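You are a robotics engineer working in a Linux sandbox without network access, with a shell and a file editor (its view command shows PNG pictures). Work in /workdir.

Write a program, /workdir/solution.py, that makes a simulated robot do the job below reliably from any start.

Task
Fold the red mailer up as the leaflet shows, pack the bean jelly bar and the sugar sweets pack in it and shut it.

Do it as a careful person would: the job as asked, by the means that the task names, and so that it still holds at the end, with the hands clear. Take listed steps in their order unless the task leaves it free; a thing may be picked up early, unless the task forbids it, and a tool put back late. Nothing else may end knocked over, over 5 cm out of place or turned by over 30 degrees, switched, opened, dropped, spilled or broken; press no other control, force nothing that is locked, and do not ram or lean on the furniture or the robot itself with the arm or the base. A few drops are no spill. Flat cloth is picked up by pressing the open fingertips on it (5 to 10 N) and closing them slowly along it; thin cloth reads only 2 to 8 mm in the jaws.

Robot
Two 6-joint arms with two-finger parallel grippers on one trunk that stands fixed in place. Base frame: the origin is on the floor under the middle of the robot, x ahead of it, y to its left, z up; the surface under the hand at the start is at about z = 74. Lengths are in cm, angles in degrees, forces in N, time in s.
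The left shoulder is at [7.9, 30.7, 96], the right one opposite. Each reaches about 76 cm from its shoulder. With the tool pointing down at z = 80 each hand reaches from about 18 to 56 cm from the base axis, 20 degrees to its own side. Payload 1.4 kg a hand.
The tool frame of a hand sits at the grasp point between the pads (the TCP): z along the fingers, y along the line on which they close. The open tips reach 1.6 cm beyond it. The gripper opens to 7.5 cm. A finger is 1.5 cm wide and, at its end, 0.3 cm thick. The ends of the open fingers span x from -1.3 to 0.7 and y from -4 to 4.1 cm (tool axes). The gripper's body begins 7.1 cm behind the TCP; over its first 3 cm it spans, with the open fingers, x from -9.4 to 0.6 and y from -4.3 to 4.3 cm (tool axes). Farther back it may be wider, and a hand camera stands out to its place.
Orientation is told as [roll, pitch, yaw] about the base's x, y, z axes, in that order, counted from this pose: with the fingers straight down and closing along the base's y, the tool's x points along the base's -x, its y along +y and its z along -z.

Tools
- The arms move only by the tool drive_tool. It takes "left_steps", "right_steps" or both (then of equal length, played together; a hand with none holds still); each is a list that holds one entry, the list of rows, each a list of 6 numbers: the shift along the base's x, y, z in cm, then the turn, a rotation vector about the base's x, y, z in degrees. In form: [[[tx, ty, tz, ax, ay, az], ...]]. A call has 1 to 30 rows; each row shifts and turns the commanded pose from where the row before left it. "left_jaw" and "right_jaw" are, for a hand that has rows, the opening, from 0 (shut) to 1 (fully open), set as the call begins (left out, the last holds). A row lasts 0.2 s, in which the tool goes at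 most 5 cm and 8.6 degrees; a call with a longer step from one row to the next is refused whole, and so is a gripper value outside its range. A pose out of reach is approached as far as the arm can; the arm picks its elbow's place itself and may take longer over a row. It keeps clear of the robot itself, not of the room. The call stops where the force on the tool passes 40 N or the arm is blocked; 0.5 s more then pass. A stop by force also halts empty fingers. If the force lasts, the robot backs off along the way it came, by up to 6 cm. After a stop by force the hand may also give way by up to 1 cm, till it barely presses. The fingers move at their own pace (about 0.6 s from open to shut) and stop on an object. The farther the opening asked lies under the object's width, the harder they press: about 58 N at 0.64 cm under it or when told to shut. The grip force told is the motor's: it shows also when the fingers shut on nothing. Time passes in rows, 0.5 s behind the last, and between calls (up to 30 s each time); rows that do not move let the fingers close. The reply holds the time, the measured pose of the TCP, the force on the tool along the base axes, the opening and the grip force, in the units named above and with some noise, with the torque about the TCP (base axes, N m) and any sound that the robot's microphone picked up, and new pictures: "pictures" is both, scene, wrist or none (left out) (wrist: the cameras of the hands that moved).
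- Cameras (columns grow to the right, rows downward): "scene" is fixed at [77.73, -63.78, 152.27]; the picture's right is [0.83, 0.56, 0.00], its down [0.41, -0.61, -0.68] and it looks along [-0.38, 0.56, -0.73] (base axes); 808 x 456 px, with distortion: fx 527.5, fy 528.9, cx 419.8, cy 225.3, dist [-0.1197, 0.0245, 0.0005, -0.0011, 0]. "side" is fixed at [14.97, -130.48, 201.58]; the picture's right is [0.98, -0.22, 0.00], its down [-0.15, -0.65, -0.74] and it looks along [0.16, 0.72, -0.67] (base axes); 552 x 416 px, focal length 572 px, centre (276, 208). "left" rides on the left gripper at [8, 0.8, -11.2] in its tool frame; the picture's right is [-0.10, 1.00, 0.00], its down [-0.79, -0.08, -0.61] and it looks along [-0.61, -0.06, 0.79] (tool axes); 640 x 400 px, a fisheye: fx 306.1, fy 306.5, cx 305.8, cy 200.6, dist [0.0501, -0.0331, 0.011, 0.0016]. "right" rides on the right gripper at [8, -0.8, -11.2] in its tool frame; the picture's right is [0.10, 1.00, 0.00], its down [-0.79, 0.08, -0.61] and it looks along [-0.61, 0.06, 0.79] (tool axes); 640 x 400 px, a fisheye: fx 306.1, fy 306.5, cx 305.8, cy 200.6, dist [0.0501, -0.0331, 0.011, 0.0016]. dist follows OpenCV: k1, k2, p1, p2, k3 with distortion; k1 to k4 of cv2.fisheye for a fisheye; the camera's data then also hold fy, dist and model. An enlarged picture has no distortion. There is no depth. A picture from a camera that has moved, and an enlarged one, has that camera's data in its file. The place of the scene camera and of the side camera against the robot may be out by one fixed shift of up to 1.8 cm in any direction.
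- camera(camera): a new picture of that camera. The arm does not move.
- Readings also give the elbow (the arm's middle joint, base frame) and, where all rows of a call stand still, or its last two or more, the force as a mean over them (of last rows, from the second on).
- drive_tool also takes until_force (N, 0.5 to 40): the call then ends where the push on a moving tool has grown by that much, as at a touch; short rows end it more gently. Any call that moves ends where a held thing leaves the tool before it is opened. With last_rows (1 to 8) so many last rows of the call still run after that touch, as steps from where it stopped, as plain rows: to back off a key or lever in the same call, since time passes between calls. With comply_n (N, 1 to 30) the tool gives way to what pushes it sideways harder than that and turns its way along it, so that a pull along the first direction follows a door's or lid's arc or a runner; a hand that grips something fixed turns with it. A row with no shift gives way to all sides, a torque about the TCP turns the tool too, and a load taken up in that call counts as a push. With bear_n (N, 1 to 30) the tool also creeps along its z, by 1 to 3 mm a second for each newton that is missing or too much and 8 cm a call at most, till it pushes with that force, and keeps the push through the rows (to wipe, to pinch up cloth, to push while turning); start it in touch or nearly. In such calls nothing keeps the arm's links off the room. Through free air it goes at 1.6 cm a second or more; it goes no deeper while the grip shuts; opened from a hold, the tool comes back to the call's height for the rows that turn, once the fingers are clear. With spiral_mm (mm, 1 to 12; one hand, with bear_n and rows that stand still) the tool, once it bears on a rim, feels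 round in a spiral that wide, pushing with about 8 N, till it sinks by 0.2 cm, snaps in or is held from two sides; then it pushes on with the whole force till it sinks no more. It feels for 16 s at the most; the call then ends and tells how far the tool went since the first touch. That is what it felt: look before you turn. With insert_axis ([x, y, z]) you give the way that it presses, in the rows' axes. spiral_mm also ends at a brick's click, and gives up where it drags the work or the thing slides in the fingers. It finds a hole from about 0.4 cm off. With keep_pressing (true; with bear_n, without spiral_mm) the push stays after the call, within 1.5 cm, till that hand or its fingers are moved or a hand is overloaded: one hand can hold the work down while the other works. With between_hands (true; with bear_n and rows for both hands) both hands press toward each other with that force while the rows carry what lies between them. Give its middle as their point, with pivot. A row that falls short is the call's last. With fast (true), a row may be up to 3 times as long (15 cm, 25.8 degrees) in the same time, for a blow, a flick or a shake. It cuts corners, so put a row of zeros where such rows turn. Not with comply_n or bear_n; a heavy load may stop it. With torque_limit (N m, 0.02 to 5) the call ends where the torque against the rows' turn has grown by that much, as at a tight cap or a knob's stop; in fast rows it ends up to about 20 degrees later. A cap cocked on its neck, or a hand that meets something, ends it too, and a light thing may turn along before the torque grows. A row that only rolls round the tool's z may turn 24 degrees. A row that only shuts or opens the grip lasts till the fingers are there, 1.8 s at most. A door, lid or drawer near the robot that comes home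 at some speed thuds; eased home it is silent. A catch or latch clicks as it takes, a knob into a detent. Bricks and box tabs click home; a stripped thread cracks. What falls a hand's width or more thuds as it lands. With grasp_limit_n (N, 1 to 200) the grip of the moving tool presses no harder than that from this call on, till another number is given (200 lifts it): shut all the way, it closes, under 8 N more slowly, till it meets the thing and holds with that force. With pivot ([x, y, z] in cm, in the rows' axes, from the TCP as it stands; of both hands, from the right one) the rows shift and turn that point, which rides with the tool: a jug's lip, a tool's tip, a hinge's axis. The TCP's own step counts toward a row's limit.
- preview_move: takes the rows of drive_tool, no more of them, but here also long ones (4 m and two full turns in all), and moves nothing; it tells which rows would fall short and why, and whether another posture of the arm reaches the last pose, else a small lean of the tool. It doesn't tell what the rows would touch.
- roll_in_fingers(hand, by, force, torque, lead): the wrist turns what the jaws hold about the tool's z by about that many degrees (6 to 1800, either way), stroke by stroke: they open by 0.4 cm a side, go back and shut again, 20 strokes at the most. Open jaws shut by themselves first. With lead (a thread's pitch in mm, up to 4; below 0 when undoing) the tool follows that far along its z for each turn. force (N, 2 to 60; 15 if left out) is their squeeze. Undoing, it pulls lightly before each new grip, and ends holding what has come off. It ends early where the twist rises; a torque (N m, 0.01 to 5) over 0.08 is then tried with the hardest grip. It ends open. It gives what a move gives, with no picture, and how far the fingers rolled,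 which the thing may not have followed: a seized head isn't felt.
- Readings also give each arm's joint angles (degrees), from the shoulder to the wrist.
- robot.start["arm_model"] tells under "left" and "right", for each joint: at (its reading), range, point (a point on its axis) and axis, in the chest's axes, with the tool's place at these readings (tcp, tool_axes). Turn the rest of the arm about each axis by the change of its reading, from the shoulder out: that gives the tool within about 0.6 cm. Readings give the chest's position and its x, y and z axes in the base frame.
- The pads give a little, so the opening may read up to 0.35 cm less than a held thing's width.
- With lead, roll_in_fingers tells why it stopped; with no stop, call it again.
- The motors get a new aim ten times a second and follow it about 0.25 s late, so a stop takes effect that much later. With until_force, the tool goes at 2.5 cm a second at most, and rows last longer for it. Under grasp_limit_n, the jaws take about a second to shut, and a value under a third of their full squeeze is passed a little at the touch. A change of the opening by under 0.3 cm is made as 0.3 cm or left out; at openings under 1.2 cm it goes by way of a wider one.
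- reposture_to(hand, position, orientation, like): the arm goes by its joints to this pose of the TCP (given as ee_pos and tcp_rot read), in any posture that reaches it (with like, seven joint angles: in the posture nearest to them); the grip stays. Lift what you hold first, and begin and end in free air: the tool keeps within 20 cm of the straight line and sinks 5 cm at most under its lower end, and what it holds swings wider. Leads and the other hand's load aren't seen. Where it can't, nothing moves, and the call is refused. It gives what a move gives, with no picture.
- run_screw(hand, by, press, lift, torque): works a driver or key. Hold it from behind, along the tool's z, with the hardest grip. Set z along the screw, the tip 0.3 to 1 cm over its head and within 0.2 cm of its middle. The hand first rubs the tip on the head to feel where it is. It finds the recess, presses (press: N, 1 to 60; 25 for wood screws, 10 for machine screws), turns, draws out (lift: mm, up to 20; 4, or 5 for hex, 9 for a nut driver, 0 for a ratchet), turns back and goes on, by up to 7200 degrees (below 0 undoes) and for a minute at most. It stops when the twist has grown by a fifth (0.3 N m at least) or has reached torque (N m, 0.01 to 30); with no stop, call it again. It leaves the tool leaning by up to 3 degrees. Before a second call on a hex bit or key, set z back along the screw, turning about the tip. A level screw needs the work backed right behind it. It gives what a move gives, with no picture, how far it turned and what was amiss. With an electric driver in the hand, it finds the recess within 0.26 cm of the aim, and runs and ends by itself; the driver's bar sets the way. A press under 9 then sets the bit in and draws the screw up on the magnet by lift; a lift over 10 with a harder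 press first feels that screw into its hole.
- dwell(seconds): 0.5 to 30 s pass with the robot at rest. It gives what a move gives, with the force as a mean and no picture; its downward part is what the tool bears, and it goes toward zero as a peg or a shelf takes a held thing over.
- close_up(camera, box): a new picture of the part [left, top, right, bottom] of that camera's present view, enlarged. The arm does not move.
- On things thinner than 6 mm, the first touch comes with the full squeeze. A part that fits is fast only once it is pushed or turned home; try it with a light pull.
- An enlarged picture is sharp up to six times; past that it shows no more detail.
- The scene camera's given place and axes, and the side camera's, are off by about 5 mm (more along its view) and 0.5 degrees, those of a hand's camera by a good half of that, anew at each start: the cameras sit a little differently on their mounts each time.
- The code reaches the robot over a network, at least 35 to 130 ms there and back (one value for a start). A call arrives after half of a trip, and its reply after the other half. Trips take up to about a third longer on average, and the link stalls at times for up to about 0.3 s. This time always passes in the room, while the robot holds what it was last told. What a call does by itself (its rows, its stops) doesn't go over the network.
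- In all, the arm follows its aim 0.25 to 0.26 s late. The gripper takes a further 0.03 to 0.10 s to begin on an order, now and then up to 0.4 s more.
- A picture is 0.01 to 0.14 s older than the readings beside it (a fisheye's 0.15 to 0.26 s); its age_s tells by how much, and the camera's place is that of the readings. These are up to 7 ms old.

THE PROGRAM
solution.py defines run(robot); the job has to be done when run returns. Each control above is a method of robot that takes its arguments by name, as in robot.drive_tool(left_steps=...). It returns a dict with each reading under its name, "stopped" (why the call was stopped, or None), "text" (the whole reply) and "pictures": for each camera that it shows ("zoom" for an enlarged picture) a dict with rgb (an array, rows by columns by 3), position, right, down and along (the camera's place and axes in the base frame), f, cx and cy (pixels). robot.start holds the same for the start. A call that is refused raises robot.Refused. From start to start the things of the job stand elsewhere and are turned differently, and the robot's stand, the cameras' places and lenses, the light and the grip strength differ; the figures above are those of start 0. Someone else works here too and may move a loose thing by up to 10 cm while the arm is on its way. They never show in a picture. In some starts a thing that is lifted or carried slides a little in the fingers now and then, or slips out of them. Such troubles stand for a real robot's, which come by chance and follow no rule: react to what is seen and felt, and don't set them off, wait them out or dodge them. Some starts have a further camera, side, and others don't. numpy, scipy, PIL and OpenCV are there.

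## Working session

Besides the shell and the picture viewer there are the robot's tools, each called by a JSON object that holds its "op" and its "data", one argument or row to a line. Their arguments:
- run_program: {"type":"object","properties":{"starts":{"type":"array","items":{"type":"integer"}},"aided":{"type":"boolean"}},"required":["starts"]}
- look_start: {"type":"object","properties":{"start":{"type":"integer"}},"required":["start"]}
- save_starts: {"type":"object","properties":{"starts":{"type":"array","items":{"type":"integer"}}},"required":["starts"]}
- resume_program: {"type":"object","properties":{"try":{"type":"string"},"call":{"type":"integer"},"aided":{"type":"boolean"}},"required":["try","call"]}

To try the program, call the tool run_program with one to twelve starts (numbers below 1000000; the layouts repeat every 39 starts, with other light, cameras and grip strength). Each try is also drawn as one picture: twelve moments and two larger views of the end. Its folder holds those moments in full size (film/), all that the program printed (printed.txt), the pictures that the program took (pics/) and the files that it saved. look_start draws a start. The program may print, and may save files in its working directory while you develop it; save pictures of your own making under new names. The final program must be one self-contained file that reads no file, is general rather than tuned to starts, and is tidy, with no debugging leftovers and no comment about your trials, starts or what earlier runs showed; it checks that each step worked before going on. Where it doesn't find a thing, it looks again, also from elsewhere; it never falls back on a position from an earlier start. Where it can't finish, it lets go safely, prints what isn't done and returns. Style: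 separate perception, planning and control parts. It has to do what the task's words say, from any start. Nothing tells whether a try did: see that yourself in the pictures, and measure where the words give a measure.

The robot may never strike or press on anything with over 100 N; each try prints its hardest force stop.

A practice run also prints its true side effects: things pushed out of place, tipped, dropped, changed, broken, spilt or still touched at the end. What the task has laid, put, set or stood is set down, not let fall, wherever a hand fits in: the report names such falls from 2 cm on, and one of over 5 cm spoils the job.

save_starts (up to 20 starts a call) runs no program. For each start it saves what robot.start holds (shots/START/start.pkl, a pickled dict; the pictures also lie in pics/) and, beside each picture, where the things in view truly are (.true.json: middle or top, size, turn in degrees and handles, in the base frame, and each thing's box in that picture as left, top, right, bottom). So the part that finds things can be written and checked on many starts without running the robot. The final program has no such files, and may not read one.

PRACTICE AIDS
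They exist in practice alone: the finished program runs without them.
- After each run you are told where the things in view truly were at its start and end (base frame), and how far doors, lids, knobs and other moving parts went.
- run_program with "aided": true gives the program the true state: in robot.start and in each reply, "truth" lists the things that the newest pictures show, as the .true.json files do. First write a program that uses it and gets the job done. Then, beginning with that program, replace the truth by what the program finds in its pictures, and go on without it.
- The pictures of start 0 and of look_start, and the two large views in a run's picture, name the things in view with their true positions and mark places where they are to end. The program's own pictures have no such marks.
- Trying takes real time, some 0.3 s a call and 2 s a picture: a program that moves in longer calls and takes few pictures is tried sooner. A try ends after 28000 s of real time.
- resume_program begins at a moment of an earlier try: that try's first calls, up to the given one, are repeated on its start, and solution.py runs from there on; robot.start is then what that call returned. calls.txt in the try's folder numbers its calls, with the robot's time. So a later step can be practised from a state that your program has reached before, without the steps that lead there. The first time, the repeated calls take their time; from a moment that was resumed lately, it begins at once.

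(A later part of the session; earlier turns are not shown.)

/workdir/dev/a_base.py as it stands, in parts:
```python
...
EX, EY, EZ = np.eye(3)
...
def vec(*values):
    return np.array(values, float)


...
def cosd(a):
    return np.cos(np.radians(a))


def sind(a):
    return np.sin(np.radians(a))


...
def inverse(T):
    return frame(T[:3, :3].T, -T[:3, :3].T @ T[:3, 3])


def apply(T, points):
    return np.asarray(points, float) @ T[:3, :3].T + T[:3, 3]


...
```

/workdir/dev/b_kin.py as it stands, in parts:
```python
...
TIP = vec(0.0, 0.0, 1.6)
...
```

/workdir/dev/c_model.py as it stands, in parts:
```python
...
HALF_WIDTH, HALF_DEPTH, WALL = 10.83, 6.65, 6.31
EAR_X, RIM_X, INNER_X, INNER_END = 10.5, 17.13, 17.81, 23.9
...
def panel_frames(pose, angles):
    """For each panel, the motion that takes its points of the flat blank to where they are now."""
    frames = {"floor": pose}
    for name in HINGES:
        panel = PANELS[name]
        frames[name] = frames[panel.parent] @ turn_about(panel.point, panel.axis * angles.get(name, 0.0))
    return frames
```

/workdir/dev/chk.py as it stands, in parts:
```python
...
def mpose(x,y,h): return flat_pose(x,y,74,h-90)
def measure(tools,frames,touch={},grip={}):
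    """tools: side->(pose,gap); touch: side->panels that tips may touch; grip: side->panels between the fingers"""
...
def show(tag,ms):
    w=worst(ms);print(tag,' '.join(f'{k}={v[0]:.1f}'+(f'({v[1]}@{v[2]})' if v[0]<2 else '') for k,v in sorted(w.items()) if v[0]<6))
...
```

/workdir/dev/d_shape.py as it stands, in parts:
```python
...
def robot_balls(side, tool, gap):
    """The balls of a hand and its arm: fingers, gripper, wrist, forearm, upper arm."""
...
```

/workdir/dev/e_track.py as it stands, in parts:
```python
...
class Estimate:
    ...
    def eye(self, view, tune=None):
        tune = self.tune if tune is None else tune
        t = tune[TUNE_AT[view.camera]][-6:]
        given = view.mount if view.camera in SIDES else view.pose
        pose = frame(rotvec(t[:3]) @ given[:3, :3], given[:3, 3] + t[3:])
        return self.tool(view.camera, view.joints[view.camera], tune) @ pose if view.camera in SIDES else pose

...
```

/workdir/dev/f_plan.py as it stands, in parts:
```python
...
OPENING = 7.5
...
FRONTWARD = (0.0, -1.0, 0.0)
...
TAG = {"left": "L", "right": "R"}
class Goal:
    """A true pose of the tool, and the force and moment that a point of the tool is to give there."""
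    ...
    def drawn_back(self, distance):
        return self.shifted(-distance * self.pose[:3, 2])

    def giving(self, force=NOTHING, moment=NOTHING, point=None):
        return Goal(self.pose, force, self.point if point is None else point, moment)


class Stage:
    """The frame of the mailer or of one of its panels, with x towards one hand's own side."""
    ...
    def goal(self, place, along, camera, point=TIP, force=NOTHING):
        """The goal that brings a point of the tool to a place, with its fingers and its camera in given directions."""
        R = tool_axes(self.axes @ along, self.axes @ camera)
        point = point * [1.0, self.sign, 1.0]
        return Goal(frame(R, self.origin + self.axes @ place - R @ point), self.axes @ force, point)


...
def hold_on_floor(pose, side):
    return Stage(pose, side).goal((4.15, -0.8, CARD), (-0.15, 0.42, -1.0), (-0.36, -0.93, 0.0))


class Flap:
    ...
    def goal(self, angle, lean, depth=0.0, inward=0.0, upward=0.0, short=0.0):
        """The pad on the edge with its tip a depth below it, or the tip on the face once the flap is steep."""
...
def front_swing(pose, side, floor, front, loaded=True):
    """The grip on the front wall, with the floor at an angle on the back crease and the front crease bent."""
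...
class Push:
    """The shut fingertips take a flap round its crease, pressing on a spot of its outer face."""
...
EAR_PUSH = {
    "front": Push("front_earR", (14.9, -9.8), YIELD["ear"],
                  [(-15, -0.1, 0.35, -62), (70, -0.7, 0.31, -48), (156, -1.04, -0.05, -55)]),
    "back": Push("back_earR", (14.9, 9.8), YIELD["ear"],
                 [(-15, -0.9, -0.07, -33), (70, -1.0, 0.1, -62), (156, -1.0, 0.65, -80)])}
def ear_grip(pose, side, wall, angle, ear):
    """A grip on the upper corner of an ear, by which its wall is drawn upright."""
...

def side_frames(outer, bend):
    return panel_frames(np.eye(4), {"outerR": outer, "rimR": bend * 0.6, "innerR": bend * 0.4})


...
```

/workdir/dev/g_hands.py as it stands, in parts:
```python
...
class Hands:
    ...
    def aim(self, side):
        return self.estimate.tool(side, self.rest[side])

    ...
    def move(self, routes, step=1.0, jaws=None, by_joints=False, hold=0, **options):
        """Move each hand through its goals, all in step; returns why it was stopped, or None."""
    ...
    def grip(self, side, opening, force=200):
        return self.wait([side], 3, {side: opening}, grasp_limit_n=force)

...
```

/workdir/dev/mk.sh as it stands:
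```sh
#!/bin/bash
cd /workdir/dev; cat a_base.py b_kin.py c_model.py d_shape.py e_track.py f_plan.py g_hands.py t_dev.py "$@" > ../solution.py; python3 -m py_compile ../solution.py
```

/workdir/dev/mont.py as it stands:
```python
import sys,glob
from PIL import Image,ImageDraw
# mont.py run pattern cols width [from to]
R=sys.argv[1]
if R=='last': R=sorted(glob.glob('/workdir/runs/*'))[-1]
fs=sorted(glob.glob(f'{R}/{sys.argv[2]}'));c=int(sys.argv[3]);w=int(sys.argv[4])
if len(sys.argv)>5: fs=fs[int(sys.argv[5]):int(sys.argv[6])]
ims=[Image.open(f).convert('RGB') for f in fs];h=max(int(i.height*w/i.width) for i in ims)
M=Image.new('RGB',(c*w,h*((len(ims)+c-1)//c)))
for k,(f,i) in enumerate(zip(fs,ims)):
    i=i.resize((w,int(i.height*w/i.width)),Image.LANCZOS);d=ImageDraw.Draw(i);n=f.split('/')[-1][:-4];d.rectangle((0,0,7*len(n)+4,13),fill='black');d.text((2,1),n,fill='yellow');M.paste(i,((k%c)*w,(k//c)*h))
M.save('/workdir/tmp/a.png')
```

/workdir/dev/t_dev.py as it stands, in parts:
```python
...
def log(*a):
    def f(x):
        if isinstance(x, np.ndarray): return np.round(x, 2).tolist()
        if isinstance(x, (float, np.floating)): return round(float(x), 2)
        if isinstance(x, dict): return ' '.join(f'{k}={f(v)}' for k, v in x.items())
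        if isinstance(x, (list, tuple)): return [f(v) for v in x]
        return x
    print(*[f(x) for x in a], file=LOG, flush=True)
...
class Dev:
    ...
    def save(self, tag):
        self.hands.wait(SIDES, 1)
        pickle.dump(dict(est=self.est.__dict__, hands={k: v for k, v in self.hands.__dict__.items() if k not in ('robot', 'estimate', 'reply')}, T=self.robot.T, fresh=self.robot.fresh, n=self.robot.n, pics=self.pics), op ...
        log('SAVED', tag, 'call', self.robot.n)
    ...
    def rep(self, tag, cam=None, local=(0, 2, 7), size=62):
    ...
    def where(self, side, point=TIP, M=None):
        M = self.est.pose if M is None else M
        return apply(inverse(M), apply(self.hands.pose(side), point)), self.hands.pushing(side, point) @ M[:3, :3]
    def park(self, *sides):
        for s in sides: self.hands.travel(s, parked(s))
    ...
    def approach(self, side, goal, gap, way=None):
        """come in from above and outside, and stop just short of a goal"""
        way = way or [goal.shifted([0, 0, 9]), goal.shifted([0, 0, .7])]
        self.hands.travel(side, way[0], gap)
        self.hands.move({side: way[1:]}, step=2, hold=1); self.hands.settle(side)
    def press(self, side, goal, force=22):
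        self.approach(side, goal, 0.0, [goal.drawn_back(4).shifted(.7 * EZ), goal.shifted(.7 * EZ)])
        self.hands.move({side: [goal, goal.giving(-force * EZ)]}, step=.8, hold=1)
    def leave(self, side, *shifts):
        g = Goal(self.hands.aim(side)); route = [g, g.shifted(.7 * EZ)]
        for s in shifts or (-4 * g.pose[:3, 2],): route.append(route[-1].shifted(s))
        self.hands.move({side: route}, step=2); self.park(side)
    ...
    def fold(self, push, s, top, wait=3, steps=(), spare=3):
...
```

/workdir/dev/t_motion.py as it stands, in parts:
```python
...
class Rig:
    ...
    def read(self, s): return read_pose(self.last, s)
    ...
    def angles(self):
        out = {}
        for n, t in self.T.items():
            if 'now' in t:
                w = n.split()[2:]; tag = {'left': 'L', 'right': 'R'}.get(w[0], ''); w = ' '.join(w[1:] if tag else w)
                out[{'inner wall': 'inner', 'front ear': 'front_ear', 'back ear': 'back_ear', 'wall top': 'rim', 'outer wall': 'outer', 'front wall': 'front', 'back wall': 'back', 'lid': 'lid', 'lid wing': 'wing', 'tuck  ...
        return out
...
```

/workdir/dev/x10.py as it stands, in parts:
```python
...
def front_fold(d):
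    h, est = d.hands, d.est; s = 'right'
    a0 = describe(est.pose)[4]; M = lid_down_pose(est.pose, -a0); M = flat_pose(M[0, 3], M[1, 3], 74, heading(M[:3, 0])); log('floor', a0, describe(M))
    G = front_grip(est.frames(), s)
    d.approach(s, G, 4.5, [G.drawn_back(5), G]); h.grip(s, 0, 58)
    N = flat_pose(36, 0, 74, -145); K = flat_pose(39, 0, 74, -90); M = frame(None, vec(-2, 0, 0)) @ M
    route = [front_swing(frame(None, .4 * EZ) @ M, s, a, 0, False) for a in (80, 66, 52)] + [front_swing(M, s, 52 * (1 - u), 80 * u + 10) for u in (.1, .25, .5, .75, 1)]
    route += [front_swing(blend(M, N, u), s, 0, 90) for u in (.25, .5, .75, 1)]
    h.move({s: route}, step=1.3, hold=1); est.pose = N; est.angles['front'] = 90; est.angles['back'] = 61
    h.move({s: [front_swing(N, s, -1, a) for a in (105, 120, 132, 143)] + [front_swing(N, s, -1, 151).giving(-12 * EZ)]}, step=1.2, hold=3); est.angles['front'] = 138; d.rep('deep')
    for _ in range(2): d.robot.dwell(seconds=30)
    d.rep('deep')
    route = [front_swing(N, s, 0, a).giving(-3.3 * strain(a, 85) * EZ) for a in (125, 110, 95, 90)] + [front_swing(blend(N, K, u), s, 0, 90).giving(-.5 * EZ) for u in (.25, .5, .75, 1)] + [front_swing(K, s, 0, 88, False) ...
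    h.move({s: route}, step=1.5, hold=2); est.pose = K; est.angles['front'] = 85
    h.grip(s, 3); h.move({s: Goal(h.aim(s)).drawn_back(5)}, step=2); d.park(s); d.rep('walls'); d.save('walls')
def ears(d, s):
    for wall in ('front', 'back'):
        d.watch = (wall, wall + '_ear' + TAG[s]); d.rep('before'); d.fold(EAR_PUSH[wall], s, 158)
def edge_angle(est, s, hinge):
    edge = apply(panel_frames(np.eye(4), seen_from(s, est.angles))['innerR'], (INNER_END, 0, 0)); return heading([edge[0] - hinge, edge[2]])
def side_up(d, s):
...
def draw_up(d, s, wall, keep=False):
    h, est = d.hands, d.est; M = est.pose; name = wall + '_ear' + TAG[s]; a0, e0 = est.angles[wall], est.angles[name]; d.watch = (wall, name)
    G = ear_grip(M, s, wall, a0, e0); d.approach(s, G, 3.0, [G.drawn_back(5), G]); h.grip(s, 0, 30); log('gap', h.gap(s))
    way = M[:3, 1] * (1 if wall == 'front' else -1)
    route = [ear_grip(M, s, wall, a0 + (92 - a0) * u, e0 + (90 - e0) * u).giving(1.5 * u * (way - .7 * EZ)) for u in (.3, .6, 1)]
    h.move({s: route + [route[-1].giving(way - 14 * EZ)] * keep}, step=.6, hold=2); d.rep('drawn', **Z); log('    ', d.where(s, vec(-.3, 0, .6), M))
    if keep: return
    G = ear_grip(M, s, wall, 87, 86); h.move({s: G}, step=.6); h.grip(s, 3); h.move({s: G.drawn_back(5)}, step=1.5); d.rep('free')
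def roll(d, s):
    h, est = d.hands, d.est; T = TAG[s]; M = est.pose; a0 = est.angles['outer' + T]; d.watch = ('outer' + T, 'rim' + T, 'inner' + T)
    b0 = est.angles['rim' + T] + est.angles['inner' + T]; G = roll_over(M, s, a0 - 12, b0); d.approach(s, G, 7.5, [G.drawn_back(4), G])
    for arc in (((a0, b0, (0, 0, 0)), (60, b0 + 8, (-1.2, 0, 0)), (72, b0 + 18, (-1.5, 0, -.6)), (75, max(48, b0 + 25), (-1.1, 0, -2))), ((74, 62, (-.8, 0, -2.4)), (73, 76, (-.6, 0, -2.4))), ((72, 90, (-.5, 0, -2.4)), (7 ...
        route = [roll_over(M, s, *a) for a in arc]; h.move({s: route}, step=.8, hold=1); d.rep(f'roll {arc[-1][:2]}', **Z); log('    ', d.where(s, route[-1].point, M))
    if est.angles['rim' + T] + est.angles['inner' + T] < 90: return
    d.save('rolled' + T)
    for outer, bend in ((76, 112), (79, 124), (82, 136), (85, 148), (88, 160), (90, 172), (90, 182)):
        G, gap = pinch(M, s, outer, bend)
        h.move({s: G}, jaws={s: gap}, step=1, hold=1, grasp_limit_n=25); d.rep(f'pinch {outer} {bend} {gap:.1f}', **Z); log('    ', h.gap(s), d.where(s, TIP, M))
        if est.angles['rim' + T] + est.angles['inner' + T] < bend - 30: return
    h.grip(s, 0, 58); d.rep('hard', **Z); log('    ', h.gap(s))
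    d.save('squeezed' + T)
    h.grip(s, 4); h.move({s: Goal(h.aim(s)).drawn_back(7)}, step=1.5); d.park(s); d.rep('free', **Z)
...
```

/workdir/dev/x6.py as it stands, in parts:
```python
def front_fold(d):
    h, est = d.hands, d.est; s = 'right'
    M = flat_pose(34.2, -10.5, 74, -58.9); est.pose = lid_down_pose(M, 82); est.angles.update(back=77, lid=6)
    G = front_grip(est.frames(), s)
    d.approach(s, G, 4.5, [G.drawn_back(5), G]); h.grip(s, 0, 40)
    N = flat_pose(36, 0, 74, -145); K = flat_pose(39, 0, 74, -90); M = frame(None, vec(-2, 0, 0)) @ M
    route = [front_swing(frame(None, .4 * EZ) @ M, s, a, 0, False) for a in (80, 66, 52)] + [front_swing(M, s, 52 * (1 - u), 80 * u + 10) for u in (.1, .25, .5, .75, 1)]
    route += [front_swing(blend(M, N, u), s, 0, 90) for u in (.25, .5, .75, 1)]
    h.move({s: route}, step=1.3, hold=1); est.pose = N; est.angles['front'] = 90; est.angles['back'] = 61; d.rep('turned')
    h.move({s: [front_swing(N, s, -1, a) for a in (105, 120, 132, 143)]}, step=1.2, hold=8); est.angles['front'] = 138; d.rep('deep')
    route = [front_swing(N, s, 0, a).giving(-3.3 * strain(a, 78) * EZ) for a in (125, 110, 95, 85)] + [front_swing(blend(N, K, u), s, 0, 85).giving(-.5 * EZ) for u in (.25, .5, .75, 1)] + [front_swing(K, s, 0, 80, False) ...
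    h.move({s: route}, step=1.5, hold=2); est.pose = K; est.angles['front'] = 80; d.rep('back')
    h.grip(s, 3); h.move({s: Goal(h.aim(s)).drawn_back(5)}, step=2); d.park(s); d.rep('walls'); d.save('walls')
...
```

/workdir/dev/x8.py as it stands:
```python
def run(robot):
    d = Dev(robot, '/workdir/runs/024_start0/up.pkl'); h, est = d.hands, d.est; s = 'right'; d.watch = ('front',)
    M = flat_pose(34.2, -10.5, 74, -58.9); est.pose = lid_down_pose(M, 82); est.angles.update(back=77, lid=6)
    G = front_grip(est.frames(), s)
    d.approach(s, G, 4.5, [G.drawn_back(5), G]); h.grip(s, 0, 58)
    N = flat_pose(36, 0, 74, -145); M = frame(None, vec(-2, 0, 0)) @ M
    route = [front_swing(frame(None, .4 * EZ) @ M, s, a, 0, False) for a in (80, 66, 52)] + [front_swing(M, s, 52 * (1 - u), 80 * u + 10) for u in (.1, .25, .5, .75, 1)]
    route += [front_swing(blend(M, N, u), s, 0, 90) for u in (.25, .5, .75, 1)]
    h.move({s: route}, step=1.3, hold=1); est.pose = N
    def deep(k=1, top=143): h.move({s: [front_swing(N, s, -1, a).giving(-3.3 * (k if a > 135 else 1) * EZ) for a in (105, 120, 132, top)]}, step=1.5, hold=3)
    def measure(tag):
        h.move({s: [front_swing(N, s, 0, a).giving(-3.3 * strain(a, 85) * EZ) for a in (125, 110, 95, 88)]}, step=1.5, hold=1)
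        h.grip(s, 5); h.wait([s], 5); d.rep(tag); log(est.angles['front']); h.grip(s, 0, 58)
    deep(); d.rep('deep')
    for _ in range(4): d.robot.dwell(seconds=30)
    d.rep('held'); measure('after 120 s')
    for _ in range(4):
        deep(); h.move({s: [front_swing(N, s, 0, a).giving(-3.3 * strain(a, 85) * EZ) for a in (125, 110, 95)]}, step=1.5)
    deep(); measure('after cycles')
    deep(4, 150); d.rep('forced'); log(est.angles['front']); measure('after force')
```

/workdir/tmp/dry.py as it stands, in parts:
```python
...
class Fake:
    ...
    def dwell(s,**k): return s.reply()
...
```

View /workdir/start0/pics/000_scene.png

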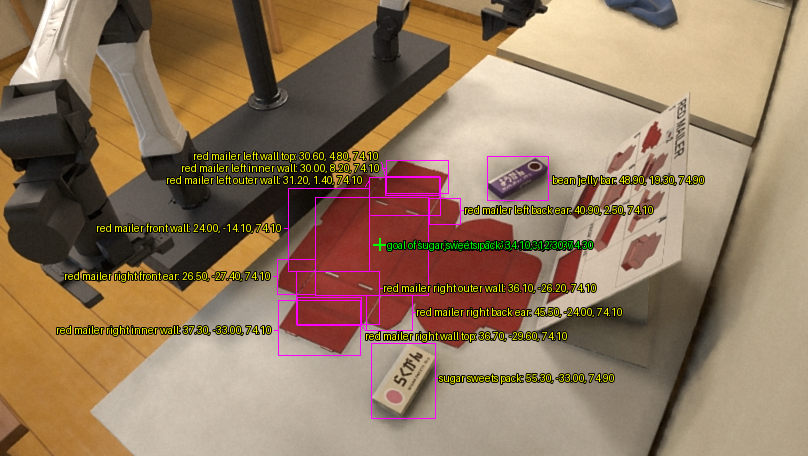

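```bash
cd /workdir; python3 dev/mont.py /workdir/runs/036_start0 'pics/*zoom.png' 3 520 8 20
```

```text
(no output)
```

View /workdir/tmp/a.png

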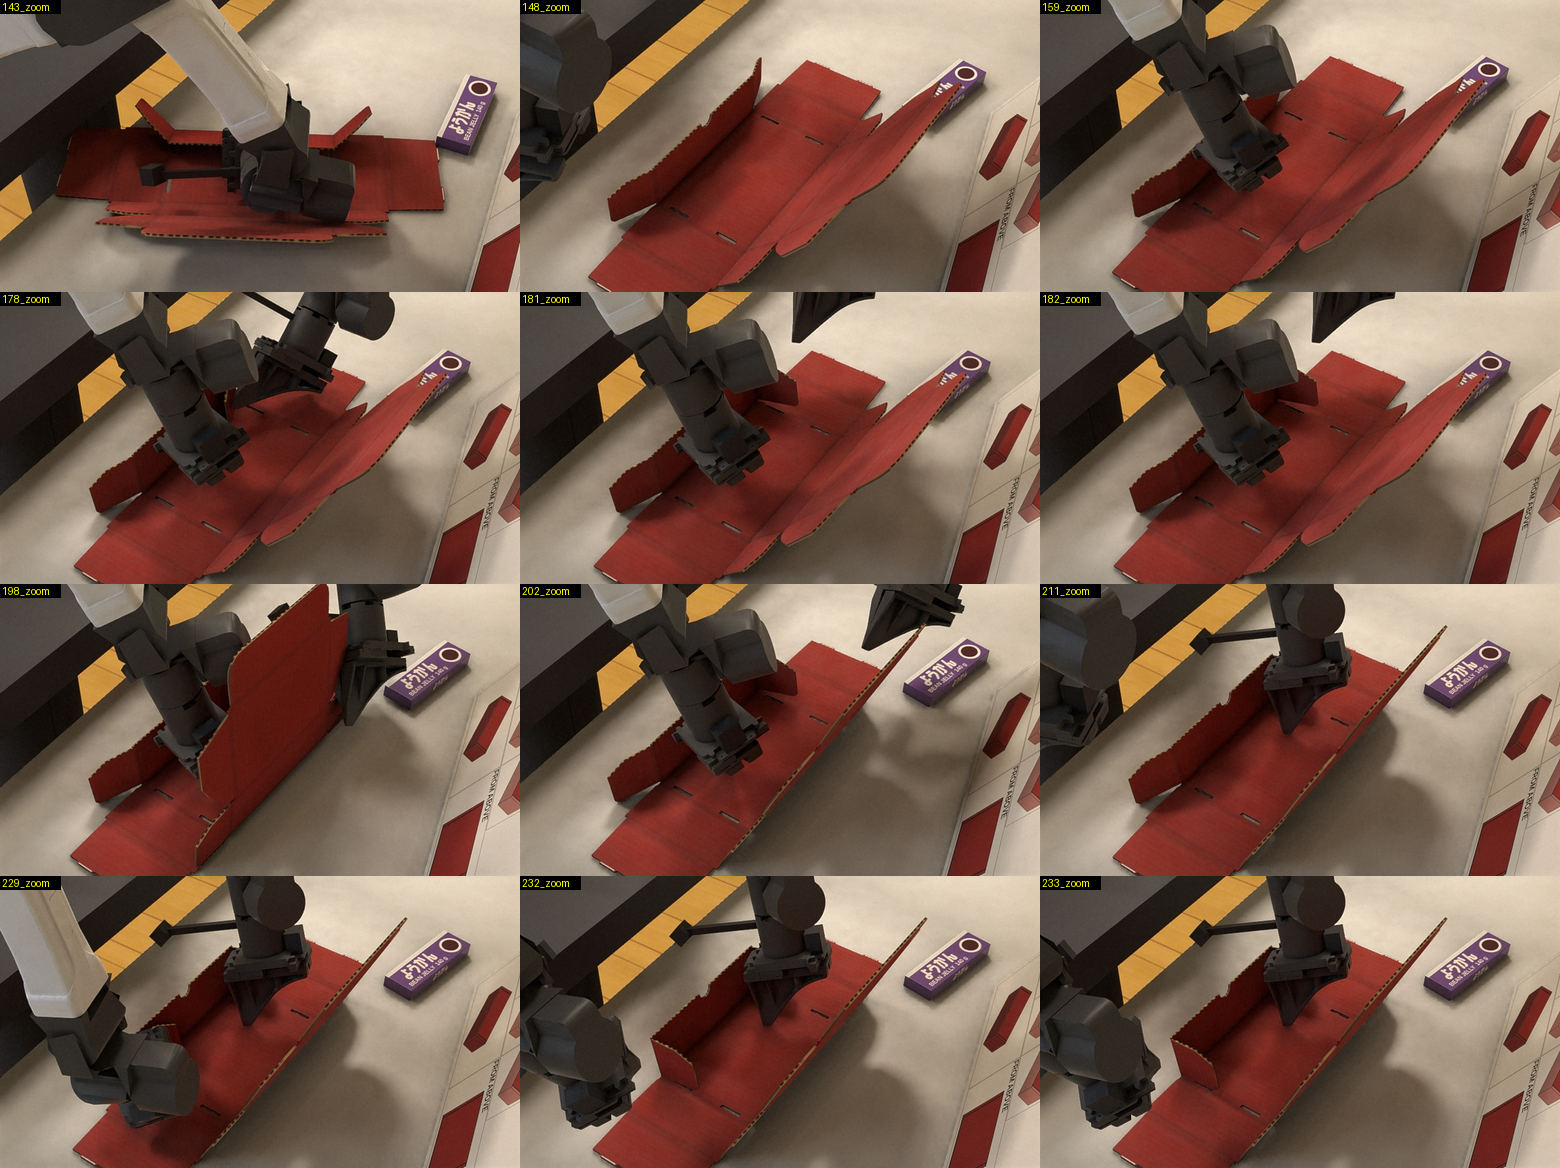

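```bash
cd /workdir; echo 033; cut -c1-200 runs/033_start0/log.txt; echo 034; cut -c1-200 runs/034_start0/log.txt
```

```text
033
[224] held: [38.9, -0.4, 74.0, -0.5, 0.0] front=66.1 back=59.0 lid=5.8 front_earR=83.5 back_earR=82.3 front_earL=82.9 back_earL=85.5
[229] lifted: [38.9, -0.4, 74.0, -0.5, 0.0] rimR=16.3 innerR=37.6
     [[21.28, -1.03, 5.36], [-6.31, -0.0, -3.12]]
[231] free: [38.9, -0.4, 74.0, -0.5, 0.0] rimR=2.9 innerR=15.1
[234] half: [38.9, -0.4, 74.0, -0.5, 0.0] outerR=15.7 rimR=18.7 innerR=54.0
     [[17.55, -1.09, 5.19], [-4.95, 0.02, -1.87]]
[236] over: [38.9, -0.4, 74.0, -0.5, 0.0] outerR=-0.0 rimR=25.8 innerR=154.2
     [[13.25, -0.93, 0.82], [-4.34, 0.17, -10.37]]
[238] free: [38.9, -0.4, 74.0, -0.5, 0.0] outerR=2.2 rimR=10.9 innerR=86.9
[242] lifted: [38.9, -0.4, 74.0, -0.6, 0.0] outerR=58.9
     [[13.75, -0.92, 5.05], [-3.01, 0.09, 1.15]]
[244] free: [38.9, -0.4, 74.0, -0.6, 0.0] outerR=26.4
SAVED creased call 248
share 0.8 7.43
[254] on ears: [38.9, -0.4, 74.0, -0.7, 0.0] 
[256] gap 6.1: [38.9, -0.4, 74.0, -0.8, 0.0] front=68.4 back=64.7 front_earL=79.6 back_earL=82.0
     [[-11.38, 0.44, 6.49], [-0.38, 0.67, -11.38]]
[258] gap 4.8: [39.0, -0.4, 74.0, -1.1, 0.0] back=72.7 front_earL=72.4 back_earL=75.7
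     [[-11.97, 0.12, 5.99], [0.41, 0.35, -10.28]]
[260] gap 3.5: [39.1, -0.5, 74.0, -1.4, 0.0] back=81.7 front_earL=66.8 back_earL=72.6
     [[-12.04, -0.21, 5.22], [0.43, 0.28, -9.53]]
[262] gap 2.4: [39.1, -0.5, 74.0, -1.4, 0.0] back=75.7 front_earL=64.8
     [[-11.62, -1.15, 3.27], [-0.28, 0.13, -2.48]]
[264] gap 1.4: [39.1, -0.5, 74.0, -1.4, 0.0] 
     [[-11.44, -1.01, 2.83], [-0.53, 0.27, -3.95]]
[266] pressed: [39.1, -0.5, 74.0, -1.2, 0.0] front_earL=59.5
SAVED held call 267
034
[224] held: [38.9, -0.4, 74.0, -0.5, 0.0] front=66.1 back=59.0 lid=5.8 front_earR=83.5 back_earR=82.3 front_earL=82.9 back_earL=85.5
gap 0.27
[229] drawn: [38.9, -0.5, 74.0, -0.5, 0.0] front=87.4 front_earR=90.4
     [[10.58, -2.17, 4.21], [0.1, 3.76, -2.42]]
[233] free: [38.9, -0.5, 74.0, -0.5, 0.0] front=76.4 front_earR=83.5
gap 0.24
[239] drawn: [38.9, -0.5, 74.0, -0.6, 0.0] back=74.1 back_earR=91.0
     [[10.58, 3.52, 5.32], [-1.0, -5.04, -4.34]]
[243] free: [38.8, -0.5, 74.0, -1.1, 0.0] back_earR=82.4
SAVED nudged call 245
[250] lifted: [38.8, -0.5, 74.0, -1.1, 0.0] rimR=14.7
     [[17.87, -0.44, 7.5], [-0.51, -0.19, -1.65]]
[252] free: [38.8, -0.5, 74.0, -1.1, 0.0] 
[255] turn: [38.8, -0.5, 74.0, -1.1, 0.0] outerR=12.3 rimR=47.5 innerR=12.2
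     [[18.79, -0.96, 6.0], [-1.52, 0.43, 1.03]]
[257] turn: [38.8, -0.5, 74.0, -1.1, 0.0] outerR=15.4 rimR=76.0
     [[16.02, -0.97, 6.64], [-2.48, -0.04, -0.72]]
[259] turn: [38.8, -0.5, 74.0, -1.1, 0.0] outerR=-0.0 rimR=130.7
     [[13.47, -0.87, 3.58], [-1.23, -0.41, -2.0]]
[261] turn: [38.8, -0.5, 74.0, -1.1, 0.0] front_earR=105.3 back_earR=104.6 rimR=156.0 innerR=17.4
     [[12.8, -0.79, 1.21], [-0.54, -0.2, -6.77]]
[263] free: [38.8, -0.5, 74.0, -1.1, 0.0] front_earR=83.5 back_earR=82.4 rimR=84.8 innerR=4.8
[269] lifted: [38.8, -0.5, 74.0, -1.1, 0.0] front=73.7 back=71.7 outerR=53.7
     [[14.36, -0.73, 5.38], [-4.9, -0.24, -1.18]]
[271] free: [38.8, -0.5, 74.0, -1.1, 0.0] outerR=23.5
SAVED creased call 272
[275] raised: [38.8, -0.5, 74.0, -1.0, 0.0] front=72.0 front_earR=107.3 back_earR=107.4 outerR=91.6 rimR=61.7
     [[10.75, -1.11, 5.58], [-3.99, -0.05, 0.24]]
[277] pinch 80 104 5.1: [38.8, -0.5, 74.0, -1.1, 0.0] front=73.5 back=73.3 front_earR=115.9 back_earR=116.1 outerR=96.8 rimR=54.3 innerR=14.1
     5.54 [[8.19, -1.13, 6.67], [-2.95, 1.19, -6.67]]
[279] pinch 82 120 4.6: [38.8, -0.5, 74.0, -1.1, 0.0] rimR=40.6 innerR=43.4
     4.51 [[8.2, -1.12, 6.63], [-3.83, 2.73, -11.55]]
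[281] pinch 84 136 4.2: [38.8, -0.5, 74.0, -1.1, 0.0] front_earR=113.4 back_earR=113.6 rimR=29.5 innerR=61.9
     4.08 [[8.15, -1.11, 6.74], [-3.47, 5.51, -16.19]]
[283] pinch 86 148 3.4: [38.8, -0.5, 74.0, -1.0, 0.0] front_earR=111.0 back_earR=111.2 rimR=18.4 innerR=76.0
     3.86 [[8.24, -1.09, 6.67], [-4.99, 9.58, -24.54]]
[285] pinch 88 160 2.5: [38.8, -0.5, 74.0, -1.0, 0.0] rimR=15.1 innerR=80.4
     3.78 [[8.46, -1.13, 6.32], [-5.69, 12.76, -28.27]]
  [286] stops so far: 1, the hardest at 40 N
  [286] stopped in row 2 (left hand): the force on the tool passed its limit at 40 N (the readings are from after the stop); the commanded pose is now the measured one
[287] pinch 90 172 1.5: [39.3, 0.1, 74.0, -0.0, 0.0] back_earR=104.8 outerR=94.3 rimR=35.3 innerR=55.2
     2.89 [[8.29, -0.3, 7.23], [0.0, 0.0, 0.0]]
  [288] stops so far: 1, the hardest at 40 N
[289] pinch 90 182 0.7: [40.6, 1.3, 74.0, 1.0, 0.0] front_earR=108.2 back_earR=107.7 rimR=33.1 innerR=59.1
     0.76 [[5.37, 4.0, 7.25], [1.49, -3.93, -6.03]]
  [290] stops so far: 2, the hardest at 40 N
  [290] stopped in row 3 (right hand): the arm was blocked (hand on something outside); the commanded pose is now the measured one
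[291] hard: [40.6, 1.3, 74.0, 1.0, 0.0] front_earR=94.6 back_earR=93.7 outerR=73.4 rimR=51.6 innerR=48.8
     0.0
  [292] stops so far: 2, the hardest at 40 N
SAVED squeezedR call 292
  [293] stops so far: 2, the hardest at 40 N
  [294] stops so far: 2, the hardest at 40 N
  [295] stops so far: 2, the hardest at 40 N
[296] free: [40.5, 1.2, 74.0, 0.5, 0.0] front_earR=80.9 back_earR=81.6 outerR=48.9 rimR=54.5 innerR=40.5
```

```bash
cd /workdir; cat tmp/p5.py | head -40; cat dev/lib.py; cat tmp/dry.py
```

```text
exec(open('/workdir/dev/chk.py').read())
M=mpose(39,0,0)
HB=robot_balls('left',hold_on_floor(M,'left').pose,0)
def route(p,backs,spot=(14.9,9.8)):
    ms=[]
    for b in backs:
        k=p[9]*(b-65)/57
        P=Push('back_earR',spot,1,[(-15,p[0],p[1]+k,p[2]),(70,p[3],p[4]+k,p[5]),(156,p[6],p[7]+k,p[8])])
        for a in (-15,20,50,80,120,156):
            base=dict(front=84,back=b,lid=7,front_earR=84,front_earL=84,back_earL=84);F=panel_frames(M,{**base,'back_earR':a});G=P.goal(M,'right',base,a)
            ms.append(measure({'right':(G.pose,0)},F,{},{'right':['back_earR']}));ms[-1]['hands']=(ball_gap(robot_balls('right',G.pose,0),HB)/2,'')
            ms[-1]['face']=((G.pose[:3,2]@F['back_earR'][:3,2]+.45)*8,'')
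            if a==-15: ms.append(measure({'right':(G.drawn_back(4).pose,0)},panel_frames(M,{**base,'back_earR':0})))
    return ms
p=[-.9,-.07,-33,-1,.1,-62,-1,.65,-80,0]
for b in (47,55,65,75): show(str(b),route(p,[b]))
x=opt(lambda x:route(x,(52,62,76)),p,[.3,.3,30]*3+[.5],250)
for b in (47,55,65,75): show(str(b),route(x,[b]))
import glob,json,pickle,sys,time
sys.path.insert(0,'/workdir/dev')
from PIL import Image
import os
for _f in ['a_base','b_kin','c_model','d_shape','e_track']: exec(compile(open(f'/workdir/dev/{_f}.py').read(),_f,'exec'))
np.set_printoptions(suppress=True,linewidth=200,precision=2)
def truth_of(s):
    T={}
    for f in glob.glob(f'/workdir/shots/{s}/pics/*.true.json'):
        for t in json.load(open(f))['things']: T[t['name']]=t
    return T
def draw(view,est,scale=1.5,marks=True):
    im=cv2.resize(view.rgb,None,fx=scale,fy=scale,interpolation=cv2.INTER_CUBIC)
    e=Edges(view,est.eye(view),est.frames(),est.screening_balls(view));o=e.search(np.full(len(e.points),3.0))
    for u,d in zip(e.pixels,o):
        cv2.circle(im,tuple(np.round(((u+.5)*scale-.5)*16).astype(int)),20,(0,255,0) if abs(d)<1.3 else (0,120,255),-1,cv2.LINE_AA,4)
    return im
def sheet(ims,cols,w=None,name='/workdir/tmp/a.png'):
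    w=w or ims[0].shape[1]; ims=[cv2.resize(i,(w,int(i.shape[0]*w/i.shape[1])),interpolation=cv2.INTER_AREA) for i in ims];h=max(i.shape[0] for i in ims)
    M=np.zeros((h*((len(ims)+cols-1)//cols),w*cols,3),np.uint8)
    for k,i in enumerate(ims): M[(k//cols)*h:(k//cols)*h+i.shape[0],(k%cols)*w:(k%cols+1)*w]=i
    Image.fromarray(M).save(name)
# dry run of solution.py against a fake robot that follows its commands (catches crashes, shows the clearances)
import sys,os,pickle,glob,json,gc
os.chdir('/workdir/tmp'); open('log.txt','w').close()
exec(compile(open('/workdir/solution.py').read(),'solution','exec'))
class Fake:
    fake=True
    class Refused(Exception): pass
    def __init__(s,n):
        s.start=pickle.load(open(f'/workdir/shots/{n}/start.pkl','rb'));T={};s.n=0;s.est=None
        for f in glob.glob(f'/workdir/shots/{n}/pics/*.true.json'):
            for t in json.load(open(f))['things']: T[t['name']]=t
        s.start['truth']=list(T.values());s.P={x:read_pose(s.start,x) for x in SIDES};s.g={x:7.5 for x in SIDES};s.rows=0
    def reply(s,**k):
        r=dict(stopped=None,text='',t=0,**k);s.n+=1
        for x in SIDES:
            r[x+'_ee_pos']=s.P[x][:3,3];r[x+'_tcp_rot']=Rotation.from_matrix(s.P[x][:3,:3]@TOOL_DOWN.T).as_euler('xyz',degrees=True)
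            r[x+'_joint angles']=np.insert(backward(x,s.P[x])[0],2,0);r[x+'_finger_gap']=s.g[x]
        return r
    def drive_tool(s,**k):
        H=sys._getframe(2).f_locals['self'];est=H.estimate;bad={}
        if s.n==0: s.P={x:s.P[x] for x in SIDES}
        n=max(len(k.get(x+'_steps',[[]])[0]) for x in SIDES);s.rows+=n
        for x in SIDES:
            if x+'_jaw' in k: s.g[x]=7.5*k[x+'_jaw']
        F=est.frames();free=not any(np.any(H.lead[x]) for x in SIDES if x+'_steps' in k)
        for i in range(n):
            B={}
            for x in SIDES:
                if x+'_steps' in k:
                    row=k[x+'_steps'][0][i]
                    assert np.linalg.norm(row[:3])<5 and np.linalg.norm(row[3:])<8.6,row
                    s.P[x]=frame(rotvec(row[3:])@s.P[x][:3,:3],s.P[x][:3,3]+row[:3])
                B[x]=robot_balls(x,est.tool(x,backward(x,s.P[x])[0]) if x+'_steps' in k else H.aim(x),s.g[x])
                if x+'_steps' in k:
                    m={'slack':backward(x,s.P[x])[1]/4,'trunk':trunk_gap(B[x])}
                    if free: m['card']=card_gap(B[x][FINGERS.stop:],F,PANELS)
                    for a,v in m.items(): bad[x[0]+a]=min(v,bad.get(x[0]+a,9))
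            bad['hands']=min(bad.get('hands',9),ball_gap(B['left'],B['right'])/2)
        bad={a:round(v,1) for a,v in bad.items() if v<1.2}
        if bad:
            f=sys._getframe(3);w=[]
            while f and f.f_code.co_name!='<module>': w.append(f'{f.f_code.co_name}:{f.f_lineno}');f=f.f_back
            print(s.n,bad,w[:4])
        for x in SIDES:
            if x+'_steps' in k and not np.any(H.lead[x]): pass
        r=s.reply()
        for x in SIDES:
            T=forward(x,H.rest[x])[0];r[x+'_ee_pos']=T[:3,3];r[x+'_tcp_rot']=Rotation.from_matrix(T[:3,:3]@TOOL_DOWN.T).as_euler('xyz',degrees=True)
        return r
    def dwell(s,**k): return s.reply()
    def pic(s,c):
        p=dict(s.start['pictures'][c]);p['rgb']=p['rgb']*0
        if c in SIDES:
            C=s.P[c]@inverse(read_pose(s.start,c))@Picture(p).pose;p.update(right=C[:3,0],down=C[:3,1],along=C[:3,2],position=C[:3,3])
        return p
    def camera(s,camera): return s.reply(pictures={camera:s.pic(camera)})
    def close_up(s,camera,box): return s.reply(pictures={'zoom':s.pic(camera)})
_D=Dev.__init__
def _init(self,robot,saved=None):
    _D(self,robot,saved)
    if saved:
        for x in SIDES: robot.P[x]=self.hands.sent[x]
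        self.hands.reply=robot.reply()
Dev.__init__=_init
if len(sys.argv)>2: exec(sys.argv[2])
fk=Fake(int(sys.argv[1]));run(fk);print('calls',fk.n,'rows',fk.rows)
```

```bash
cd /workdir; python3 - <<'E'
import re
s=open('dev/f_plan.py').read()
i=s.index('def side_frames')
s=s[:i]+'''NUDGE = Push("back", (13.6, 18.8), 14.0, [(40, -0.9, -0.07, -33), (100, -0.9, 0.1, -45)], "wingR")


def side_frames(outer, bend):
    rim = min(0.8 * bend, 90.0)
    return panel_frames(np.eye(4), {"outerR": outer, "rimR": rim, "innerR": bend - rim})


def roll_over(pose, side, outer, bend, y=0.0):
    """One fingertip turns the inner wall over while the other finger backs the outer wall: the goal and the opening."""
    frames = side_frames(outer, bend)
    tip = apply(frames["innerR"], (INNER_X + 4.3, y, 0.0))
    lean = np.interp(bend, (60.0, 100.0, 135.0), (45.0, 27.0, 0.0))
    along, across = vec(-sind(lean), 0.0, -cosd(lean)), vec(cosd(lean), 0.0, -sind(lean))
    wall = apply(frames["outerR"], np.linspace((HALF_WIDTH, y, 0.0), (RIM_X, y, 0.0), 60)) - tip
    reached = wall[wall @ along < 0] @ across
    gap = min(float(np.max(reached)), OPENING) if bend > 55.0 else OPENING
    along[1] = np.interp(bend, (110.0, 170.0), (0.3, 0.6))
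    force = vec(np.interp(bend, (20.0, 70.0, 180.0), (-2.0, -2.5, -1.5)), 0.0, np.interp(bend, (20.0, 70.0), (-0.5, -2.0)))
    return Stage(pose, side).goal(tip + across * gap / 2, along, FRONTWARD, force=force * np.clip(outer / 80.0, 0.3, 1.0)), gap
'''
open('dev/f_plan.py','w').write(s)
E
cat > tmp/p6.py <<'E'
exec(open('/workdir/dev/chk.py').read())
M=mpose(39,0,0)
base=dict(front=84,back=92,lid=3,front_earR=84,front_earL=84,back_earL=90,back_earR=84)
H=ear_grip(M,'left','back',92,90).pose
for y in (-1,0,1):
  ms=[]
  for o,b in ((25,15),(60,20),(90,22),(91,45),(91,60),(91,75),(91,90),(91,105),(91,120),(91,135),(91,150),(91,165),(90,180)):
    G,g=roll_over(M,'right',o,b,y);r=min(.8*b,90)
    F=panel_frames(M,{**base,'outerR':o,'rimR':r,'innerR':b-r})
    ms.append(measure({'right':(G.pose,g),'left':(H,.25)},F,{},{'right':['outerR','rimR','innerR','front_earR','back_earR'],'left':['back_earL']}))
    if y==0: print(o,b,round(g,2),apply(inverse(M),apply(G.pose,TIP)))
  show(y,ms)
HB=robot_balls('left',hold_on_floor(M,'left').pose,0)
ms=[]
for a in (40,50,60,75,92,100):
    A=dict(front=84,back=a,lid=5,front_earR=84);G=NUDGE.goal(M,'right',A,a)
    ms.append(measure({'right':(G.pose,0),'left':(hold_on_floor(M,'left').pose,0)},panel_frames(M,A),{'right':['wingR'],'left':['floor']}));show(a,ms[-1:])
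E
python3 tmp/p6.py
```

```text
-1 hands=3.4 lcard=0.7(front_earL:6@0) lslack=5.4 ltable=4.8 ltrunk=5.9 rcard=-0.5(tuck:48@8) rslack=5.2 rtable=3.9 rtrunk=3.7
25 15 7.5 [23.11  0.    3.21]
60 20 7.5 [17.67  0.    7.8 ]
90 22 7.5 [11.78  0.    8.46]
91 45 7.5 [9.96 0.   7.39]
91 60 6.16 [8.69 0.   6.89]
91 75 6.23 [8.43 0.   5.99]
91 90 6.01 [8.33 0.   5.1 ]
91 105 5.44 [8.38 0.   4.35]
91 120 4.69 [8.59 0.   3.83]
91 135 3.93 [8.93 0.   3.41]
91 150 3.06 [9.38 0.   2.71]
91 165 2.04 [9.9  0.   2.27]
90 180 0.93 [10.49  0.    2.12]
0 hands=3.6 lcard=0.7(front_earL:6@0) lslack=5.4 ltable=4.8 ltrunk=5.9 rcard=-1.4(tuck:48@8) rslack=5.2 rtable=3.9 rtrunk=4.7
1 hands=3.8 lcard=0.7(front_earL:6@0) lslack=5.4 ltable=4.8 ltrunk=5.9 rcard=-2.3(tuck:48@8) rslack=5.2 rtable=3.9 rtrunk=5.7
40 lcard=1.6(front:28@0) ltable=5.9 ltrunk=5.7 rcard=-0.6(wingR:3@0) rslack=-1.2(@0)
50 lcard=1.6(front:28@0) ltable=5.9 ltrunk=5.7 rcard=-0.5(wingR:3@0) rslack=0.1(@0)
60 lcard=1.6(front:28@0) ltable=5.9 ltrunk=5.7 rcard=-0.3(wingR:3@0) rslack=1.5(@0)
75 lcard=1.6(front:28@0) ltable=5.9 ltrunk=5.7 rcard=-0.1(wingR:16@0) rslack=4.0
92 lcard=0.7(lid:35@0) ltable=5.9 ltrunk=5.7 rcard=-0.1(wingR:16@0) rslack=5.7
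100 lcard=-2.2(tuck:48@0) ltable=5.9 ltrunk=5.7 rcard=0.2(wingR:16@0) rslack=5.8
```

```bash
cd /workdir; sed -i 's/(13.6, 18.8), 14.0/(12.8, 17.0), 14.0/; s/bend, y=0.0):/bend, y=-1.0):/; s/along\[1\] = np.interp(bend, (110.0, 170.0), (0.3, 0.6))/along[1] = np.interp(bend, (60.0, 100.0, 170.0), (0.3, 0.48, 0.6))/' dev/f_plan.py
python3 - <<'E'
s=open('/workdir/dev/x10.py').read()
s=s[:s.index('def roll(d')]
s=s.replace("for a in (105, 120, 132, 143)] + [front_swing(N, s, -1, 151).giving(-12 * EZ)]}","for a in (105, 120, 132, 143)]}").replace("for _ in range(2): d.robot.dwell(seconds=30)","for _ in range(4): d.robot.dwell(seconds=30)")
s=s.replace("d.rep('before'); d.fold(EAR_PUSH[wall], s, 158)","d.rep('before')\n        if wall == 'back' and d.est.angles['back'] < 68: nudge(d, s)\n        d.fold(EAR_PUSH[wall], s, 148)")
s+='''def nudge(d, s):
    h, est = d.hands, d.est; M = est.pose; A = dict(est.angles); a0 = A['back']; d.watch = ('back',)
    G = NUDGE.goal(M, s, A, a0 - 5); d.approach(s, G, 0.0, [G.drawn_back(5), G])
    h.move({s: [NUDGE.goal(M, s, A, a, .8) for a in np.linspace(a0, 86, 4)]}, step=1.2, hold=1); est.angles['back'] = 86; d.rep('nudged')
    G = NUDGE.goal(M, s, A, 68); h.move({s: [G, G.drawn_back(5)]}, step=1.5); est.angles['back'] = 74; d.rep('free')
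def roll(d, s):
    h, est = d.hands, d.est; T = TAG[s]; M = est.pose; a0 = est.angles['outer' + T]; d.watch = ('outer' + T, 'rim' + T, 'inner' + T)
    b0 = est.angles['rim' + T] + est.angles['inner' + T]; G = Goal(roll_over(M, s, a0 - 12, b0)[0].pose); d.approach(s, G, 7.5, [G.drawn_back(4), G])
    h.move({s: [roll_over(M, s, *a)[0] for a in ((a0, b0), (60, b0 + 4), (75, b0 + 6), (88, b0 + 10))]}, step=.8, hold=1); d.rep('raised', **Z); log('    ', d.where(s, TIP, M))
    for bend in (40, 56, 72, 88, 104, 120, 135, 150, 165, 182):
        G, gap = roll_over(M, s, 90.5, bend)
        h.move({s: G}, jaws={s: gap}, step=.8, hold=1, grasp_limit_n=25); d.rep(f'roll {bend} {gap:.1f}', **Z); log('    ', h.gap(s), d.where(s, TIP, M), apply(inverse(M), apply(G.pose, TIP)))
        if bend > 80 and est.angles['rim' + T] + est.angles['inner' + T] < bend - 35: return
    h.grip(s, 0, 58); d.rep('hard', **Z); log('    ', h.gap(s))
    d.save('squeezed' + T)
    h.grip(s, 4); h.move({s: Goal(h.aim(s)).drawn_back(7)}, step=1.5); d.park(s); d.rep('free', **Z)
def run(robot):
    d = Dev(robot, '/workdir/runs/036_start0/up.pkl'); front_fold(d)
    d.press('right', hold_on_floor(d.est.pose, 'right')); ears(d, 'left'); d.park('left'); d.leave('right')
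    d.press('left', hold_on_floor(d.est.pose, 'left')); ears(d, 'right'); d.save('ears')
    draw_up(d, 'right', 'front'); side_up(d, 'right'); d.park('right'); d.leave('left'); d.save('side')
    draw_up(d, 'left', 'back', True); d.save('upright'); roll(d, 'right')
'''
open('/workdir/dev/x11.py','w').write(s)
E
dev/mk.sh x11.py; python3 tmp/dry.py 0 | tail -30
```

```text
1 {'rslack': 1.0} ['move:965', 'travel:1029', 'approach:1159', 'front_fold:1232']
13 {'rcard': -2.3} ['move:965', 'front_fold:1241', 'run:1292']
61 {'lcard': 0.8} ['move:965', 'fold:1196', 'ears:1247', 'run:1293']
65 {'rcard': -1.2} ['move:965', 'leave:1167', 'run:1293']
103 {'rcard': 0.9} ['move:965', 'fold:1196', 'ears:1247', 'run:1294']
121 {'rcard': -1.2} ['move:965', 'side_up:1258', 'run:1295']
129 {'lcard': -1.6} ['move:965', 'leave:1167', 'run:1295']
132 {'lcard': 0.3} ['move:965', 'travel:1029', 'approach:1159', 'draw_up:1269']
133 {'lcard': -2.2} ['move:965', 'approach:1160', 'draw_up:1269', 'run:1296']
134 {'lcard': -2.2} ['wait:1033', 'grip:1036', 'draw_up:1269', 'run:1296']
calls 150 rows 694
```

{"op": "resume_program", "data": {
  "try": "036_start0",
  "call": 100,
  "aided": true
}}

```text
start 0: the program ran to its end; ended at 623 s after 174 calls; force stops 0; side effects: gift left back ear is still touched; gift right roll is still touched; gift lid is still touched; gift right inner is still touched; picture: runs/037_start0/film.png
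truly, at the start (base frame, cm): red mailer middle [33.7, -12.4, 74.1], turned -80.0 degrees; bean jelly bar middle [48.9, 19.3, 74.9], turned 72.0 degrees; red mailer inside top [34.1, -12.3, 74.3], turned -80.0 degrees; sugar sweets pack middle [55.3, -33.0, 74.9], turned 94.0 degrees; red mailer right inner wall middle [37.3, -33.0, 74.1], turned to 0.0 degrees (shut 90.0, open 0.0); red mailer right front ear middle [26.5, -27.4, 74.1], turned to -0.0 degrees (shut 90.0, open 0.0); red mailer right wall top middle [36.7, -29.6, 74.1], turned to 0.0 degrees (shut 90.0, open 0.0); red mailer right outer wall middle [36.1, -26.2, 74.1], turned to 0.0 degrees (shut 90.0, open 0.0); red mailer left inner wall middle [30.0, 8.2, 74.1], turned to 0.0 degrees (shut 90.0, open 0.0); red mailer left wall top middle [30.6, 4.8, 74.1], turned to 0.0 degrees (shut 90.0, open 0.0); red mailer right back ear middle [45.5, -24.0, 74.1], turned to 0.0 degrees (shut 90.0, open 0.0); red mailer left outer wall middle [31.2, 1.4, 74.1], turned to 0.0 degrees (shut 90.0, open 0.0); red mailer left back ear middle [40.9, 2.5, 74.1], turned to 0.0 degrees (shut 90.0, open 0.0); red mailer front wall middle [24.0, -14.1, 74.1], turned to 0.0 degrees (shut 90.0, open 0.0)
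truly, at the end (base frame, cm): red mailer middle [38.2, 5.5, 74.1], turned -96.0 degrees; bean jelly bar middle [51.7, 27.9, 74.9], turned 86.0 degrees; red mailer inside top [38.6, 5.5, 74.3], turned -96.0 degrees; sugar sweets pack middle [55.3, -33.0, 74.9], turned 94.0 degrees; red mailer left back ear middle [42.9, 14.7, 77.1], turned to 106.6 degrees (shut 90.0, open 0.0); red mailer right wall top middle [36.9, -8.3, 80.1], turned to 10.4 degrees (shut 90.0, open 0.0); red mailer right inner wall middle [36.8, -9.0, 83.4], turned to 4.6 degrees (shut 90.0, open 0.0); red mailer left front ear middle [35.1, 17.1, 77.6], turned to 76.6 degrees (shut 90.0, open 0.0); red mailer right outer wall middle [37.0, -6.7, 77.0], turned to 62.4 degrees (shut 90.0, open 0.0); red mailer left outer wall middle [39.6, 19.5, 74.2], turned to 0.0 degrees (shut 90.0, open 0.0); red mailer right front ear middle [33.0, -4.8, 77.6], turned to 83.5 degrees (shut 90.0, open 0.0); red mailer right back ear middle [40.7, -5.3, 77.1], turned to 88.8 degrees (shut 90.0, open 0.0); red mailer left wall top middle [40.0, 22.9, 74.2], turned to -0.0 degrees (shut 90.0, open 0.0); red mailer back wall middle [44.8, 4.9, 77.3], turned to 92.0 degrees (shut 90.0, open 0.0); red mailer left lid wing middle [45.3, 16.9, 87.1], turned to -0.5 degrees (shut 90.0, open 0.0); red mailer right lid wing middle [42.7, -7.0, 87.1], turned to 3.3 degrees (shut 90.0, open 0.0)
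truly, parts that move: red mailer right inner wall turns from 90 (shut) to 0 (open) degrees: 0 at the start, -8.2 to 14.7 on the way, 4.6 at the end; red mailer right front ear turns from 90 (shut) to 0 (open) degrees: -0 at the start, -11.5 to 154.7 on the way, 83.5 at the end; red mailer right wall top turns from 90 (shut) to 0 (open) degrees: 0 at the start, -5.7 to 29.6 on the way, 10.4 at the end; red mailer right outer wall turns from 90 (shut) to 0 (open) degrees: 0 at the start, 0 to 76.3 on the way, 62.4 at the end; red mailer left inner wall turns from 90 (shut) to 0 (open) degrees: 0 at the start, 0 to 0.1 on the way, 0.1 at the end; red mailer left wall top turns from 90 (shut) to 0 (open) degrees: 0 at the start, 0 to 0 on the way, -0 at the end; red mailer right back ear turns from 90 (shut) to 0 (open) degrees: 0 at the start, -5.1 to 145.8 on the way, 88.8 at the end; red mailer left outer wall turns from 90 (shut) to 0 (open) degrees: 0 at the start, 0 to 0.5 on the way, 0 at the end
```

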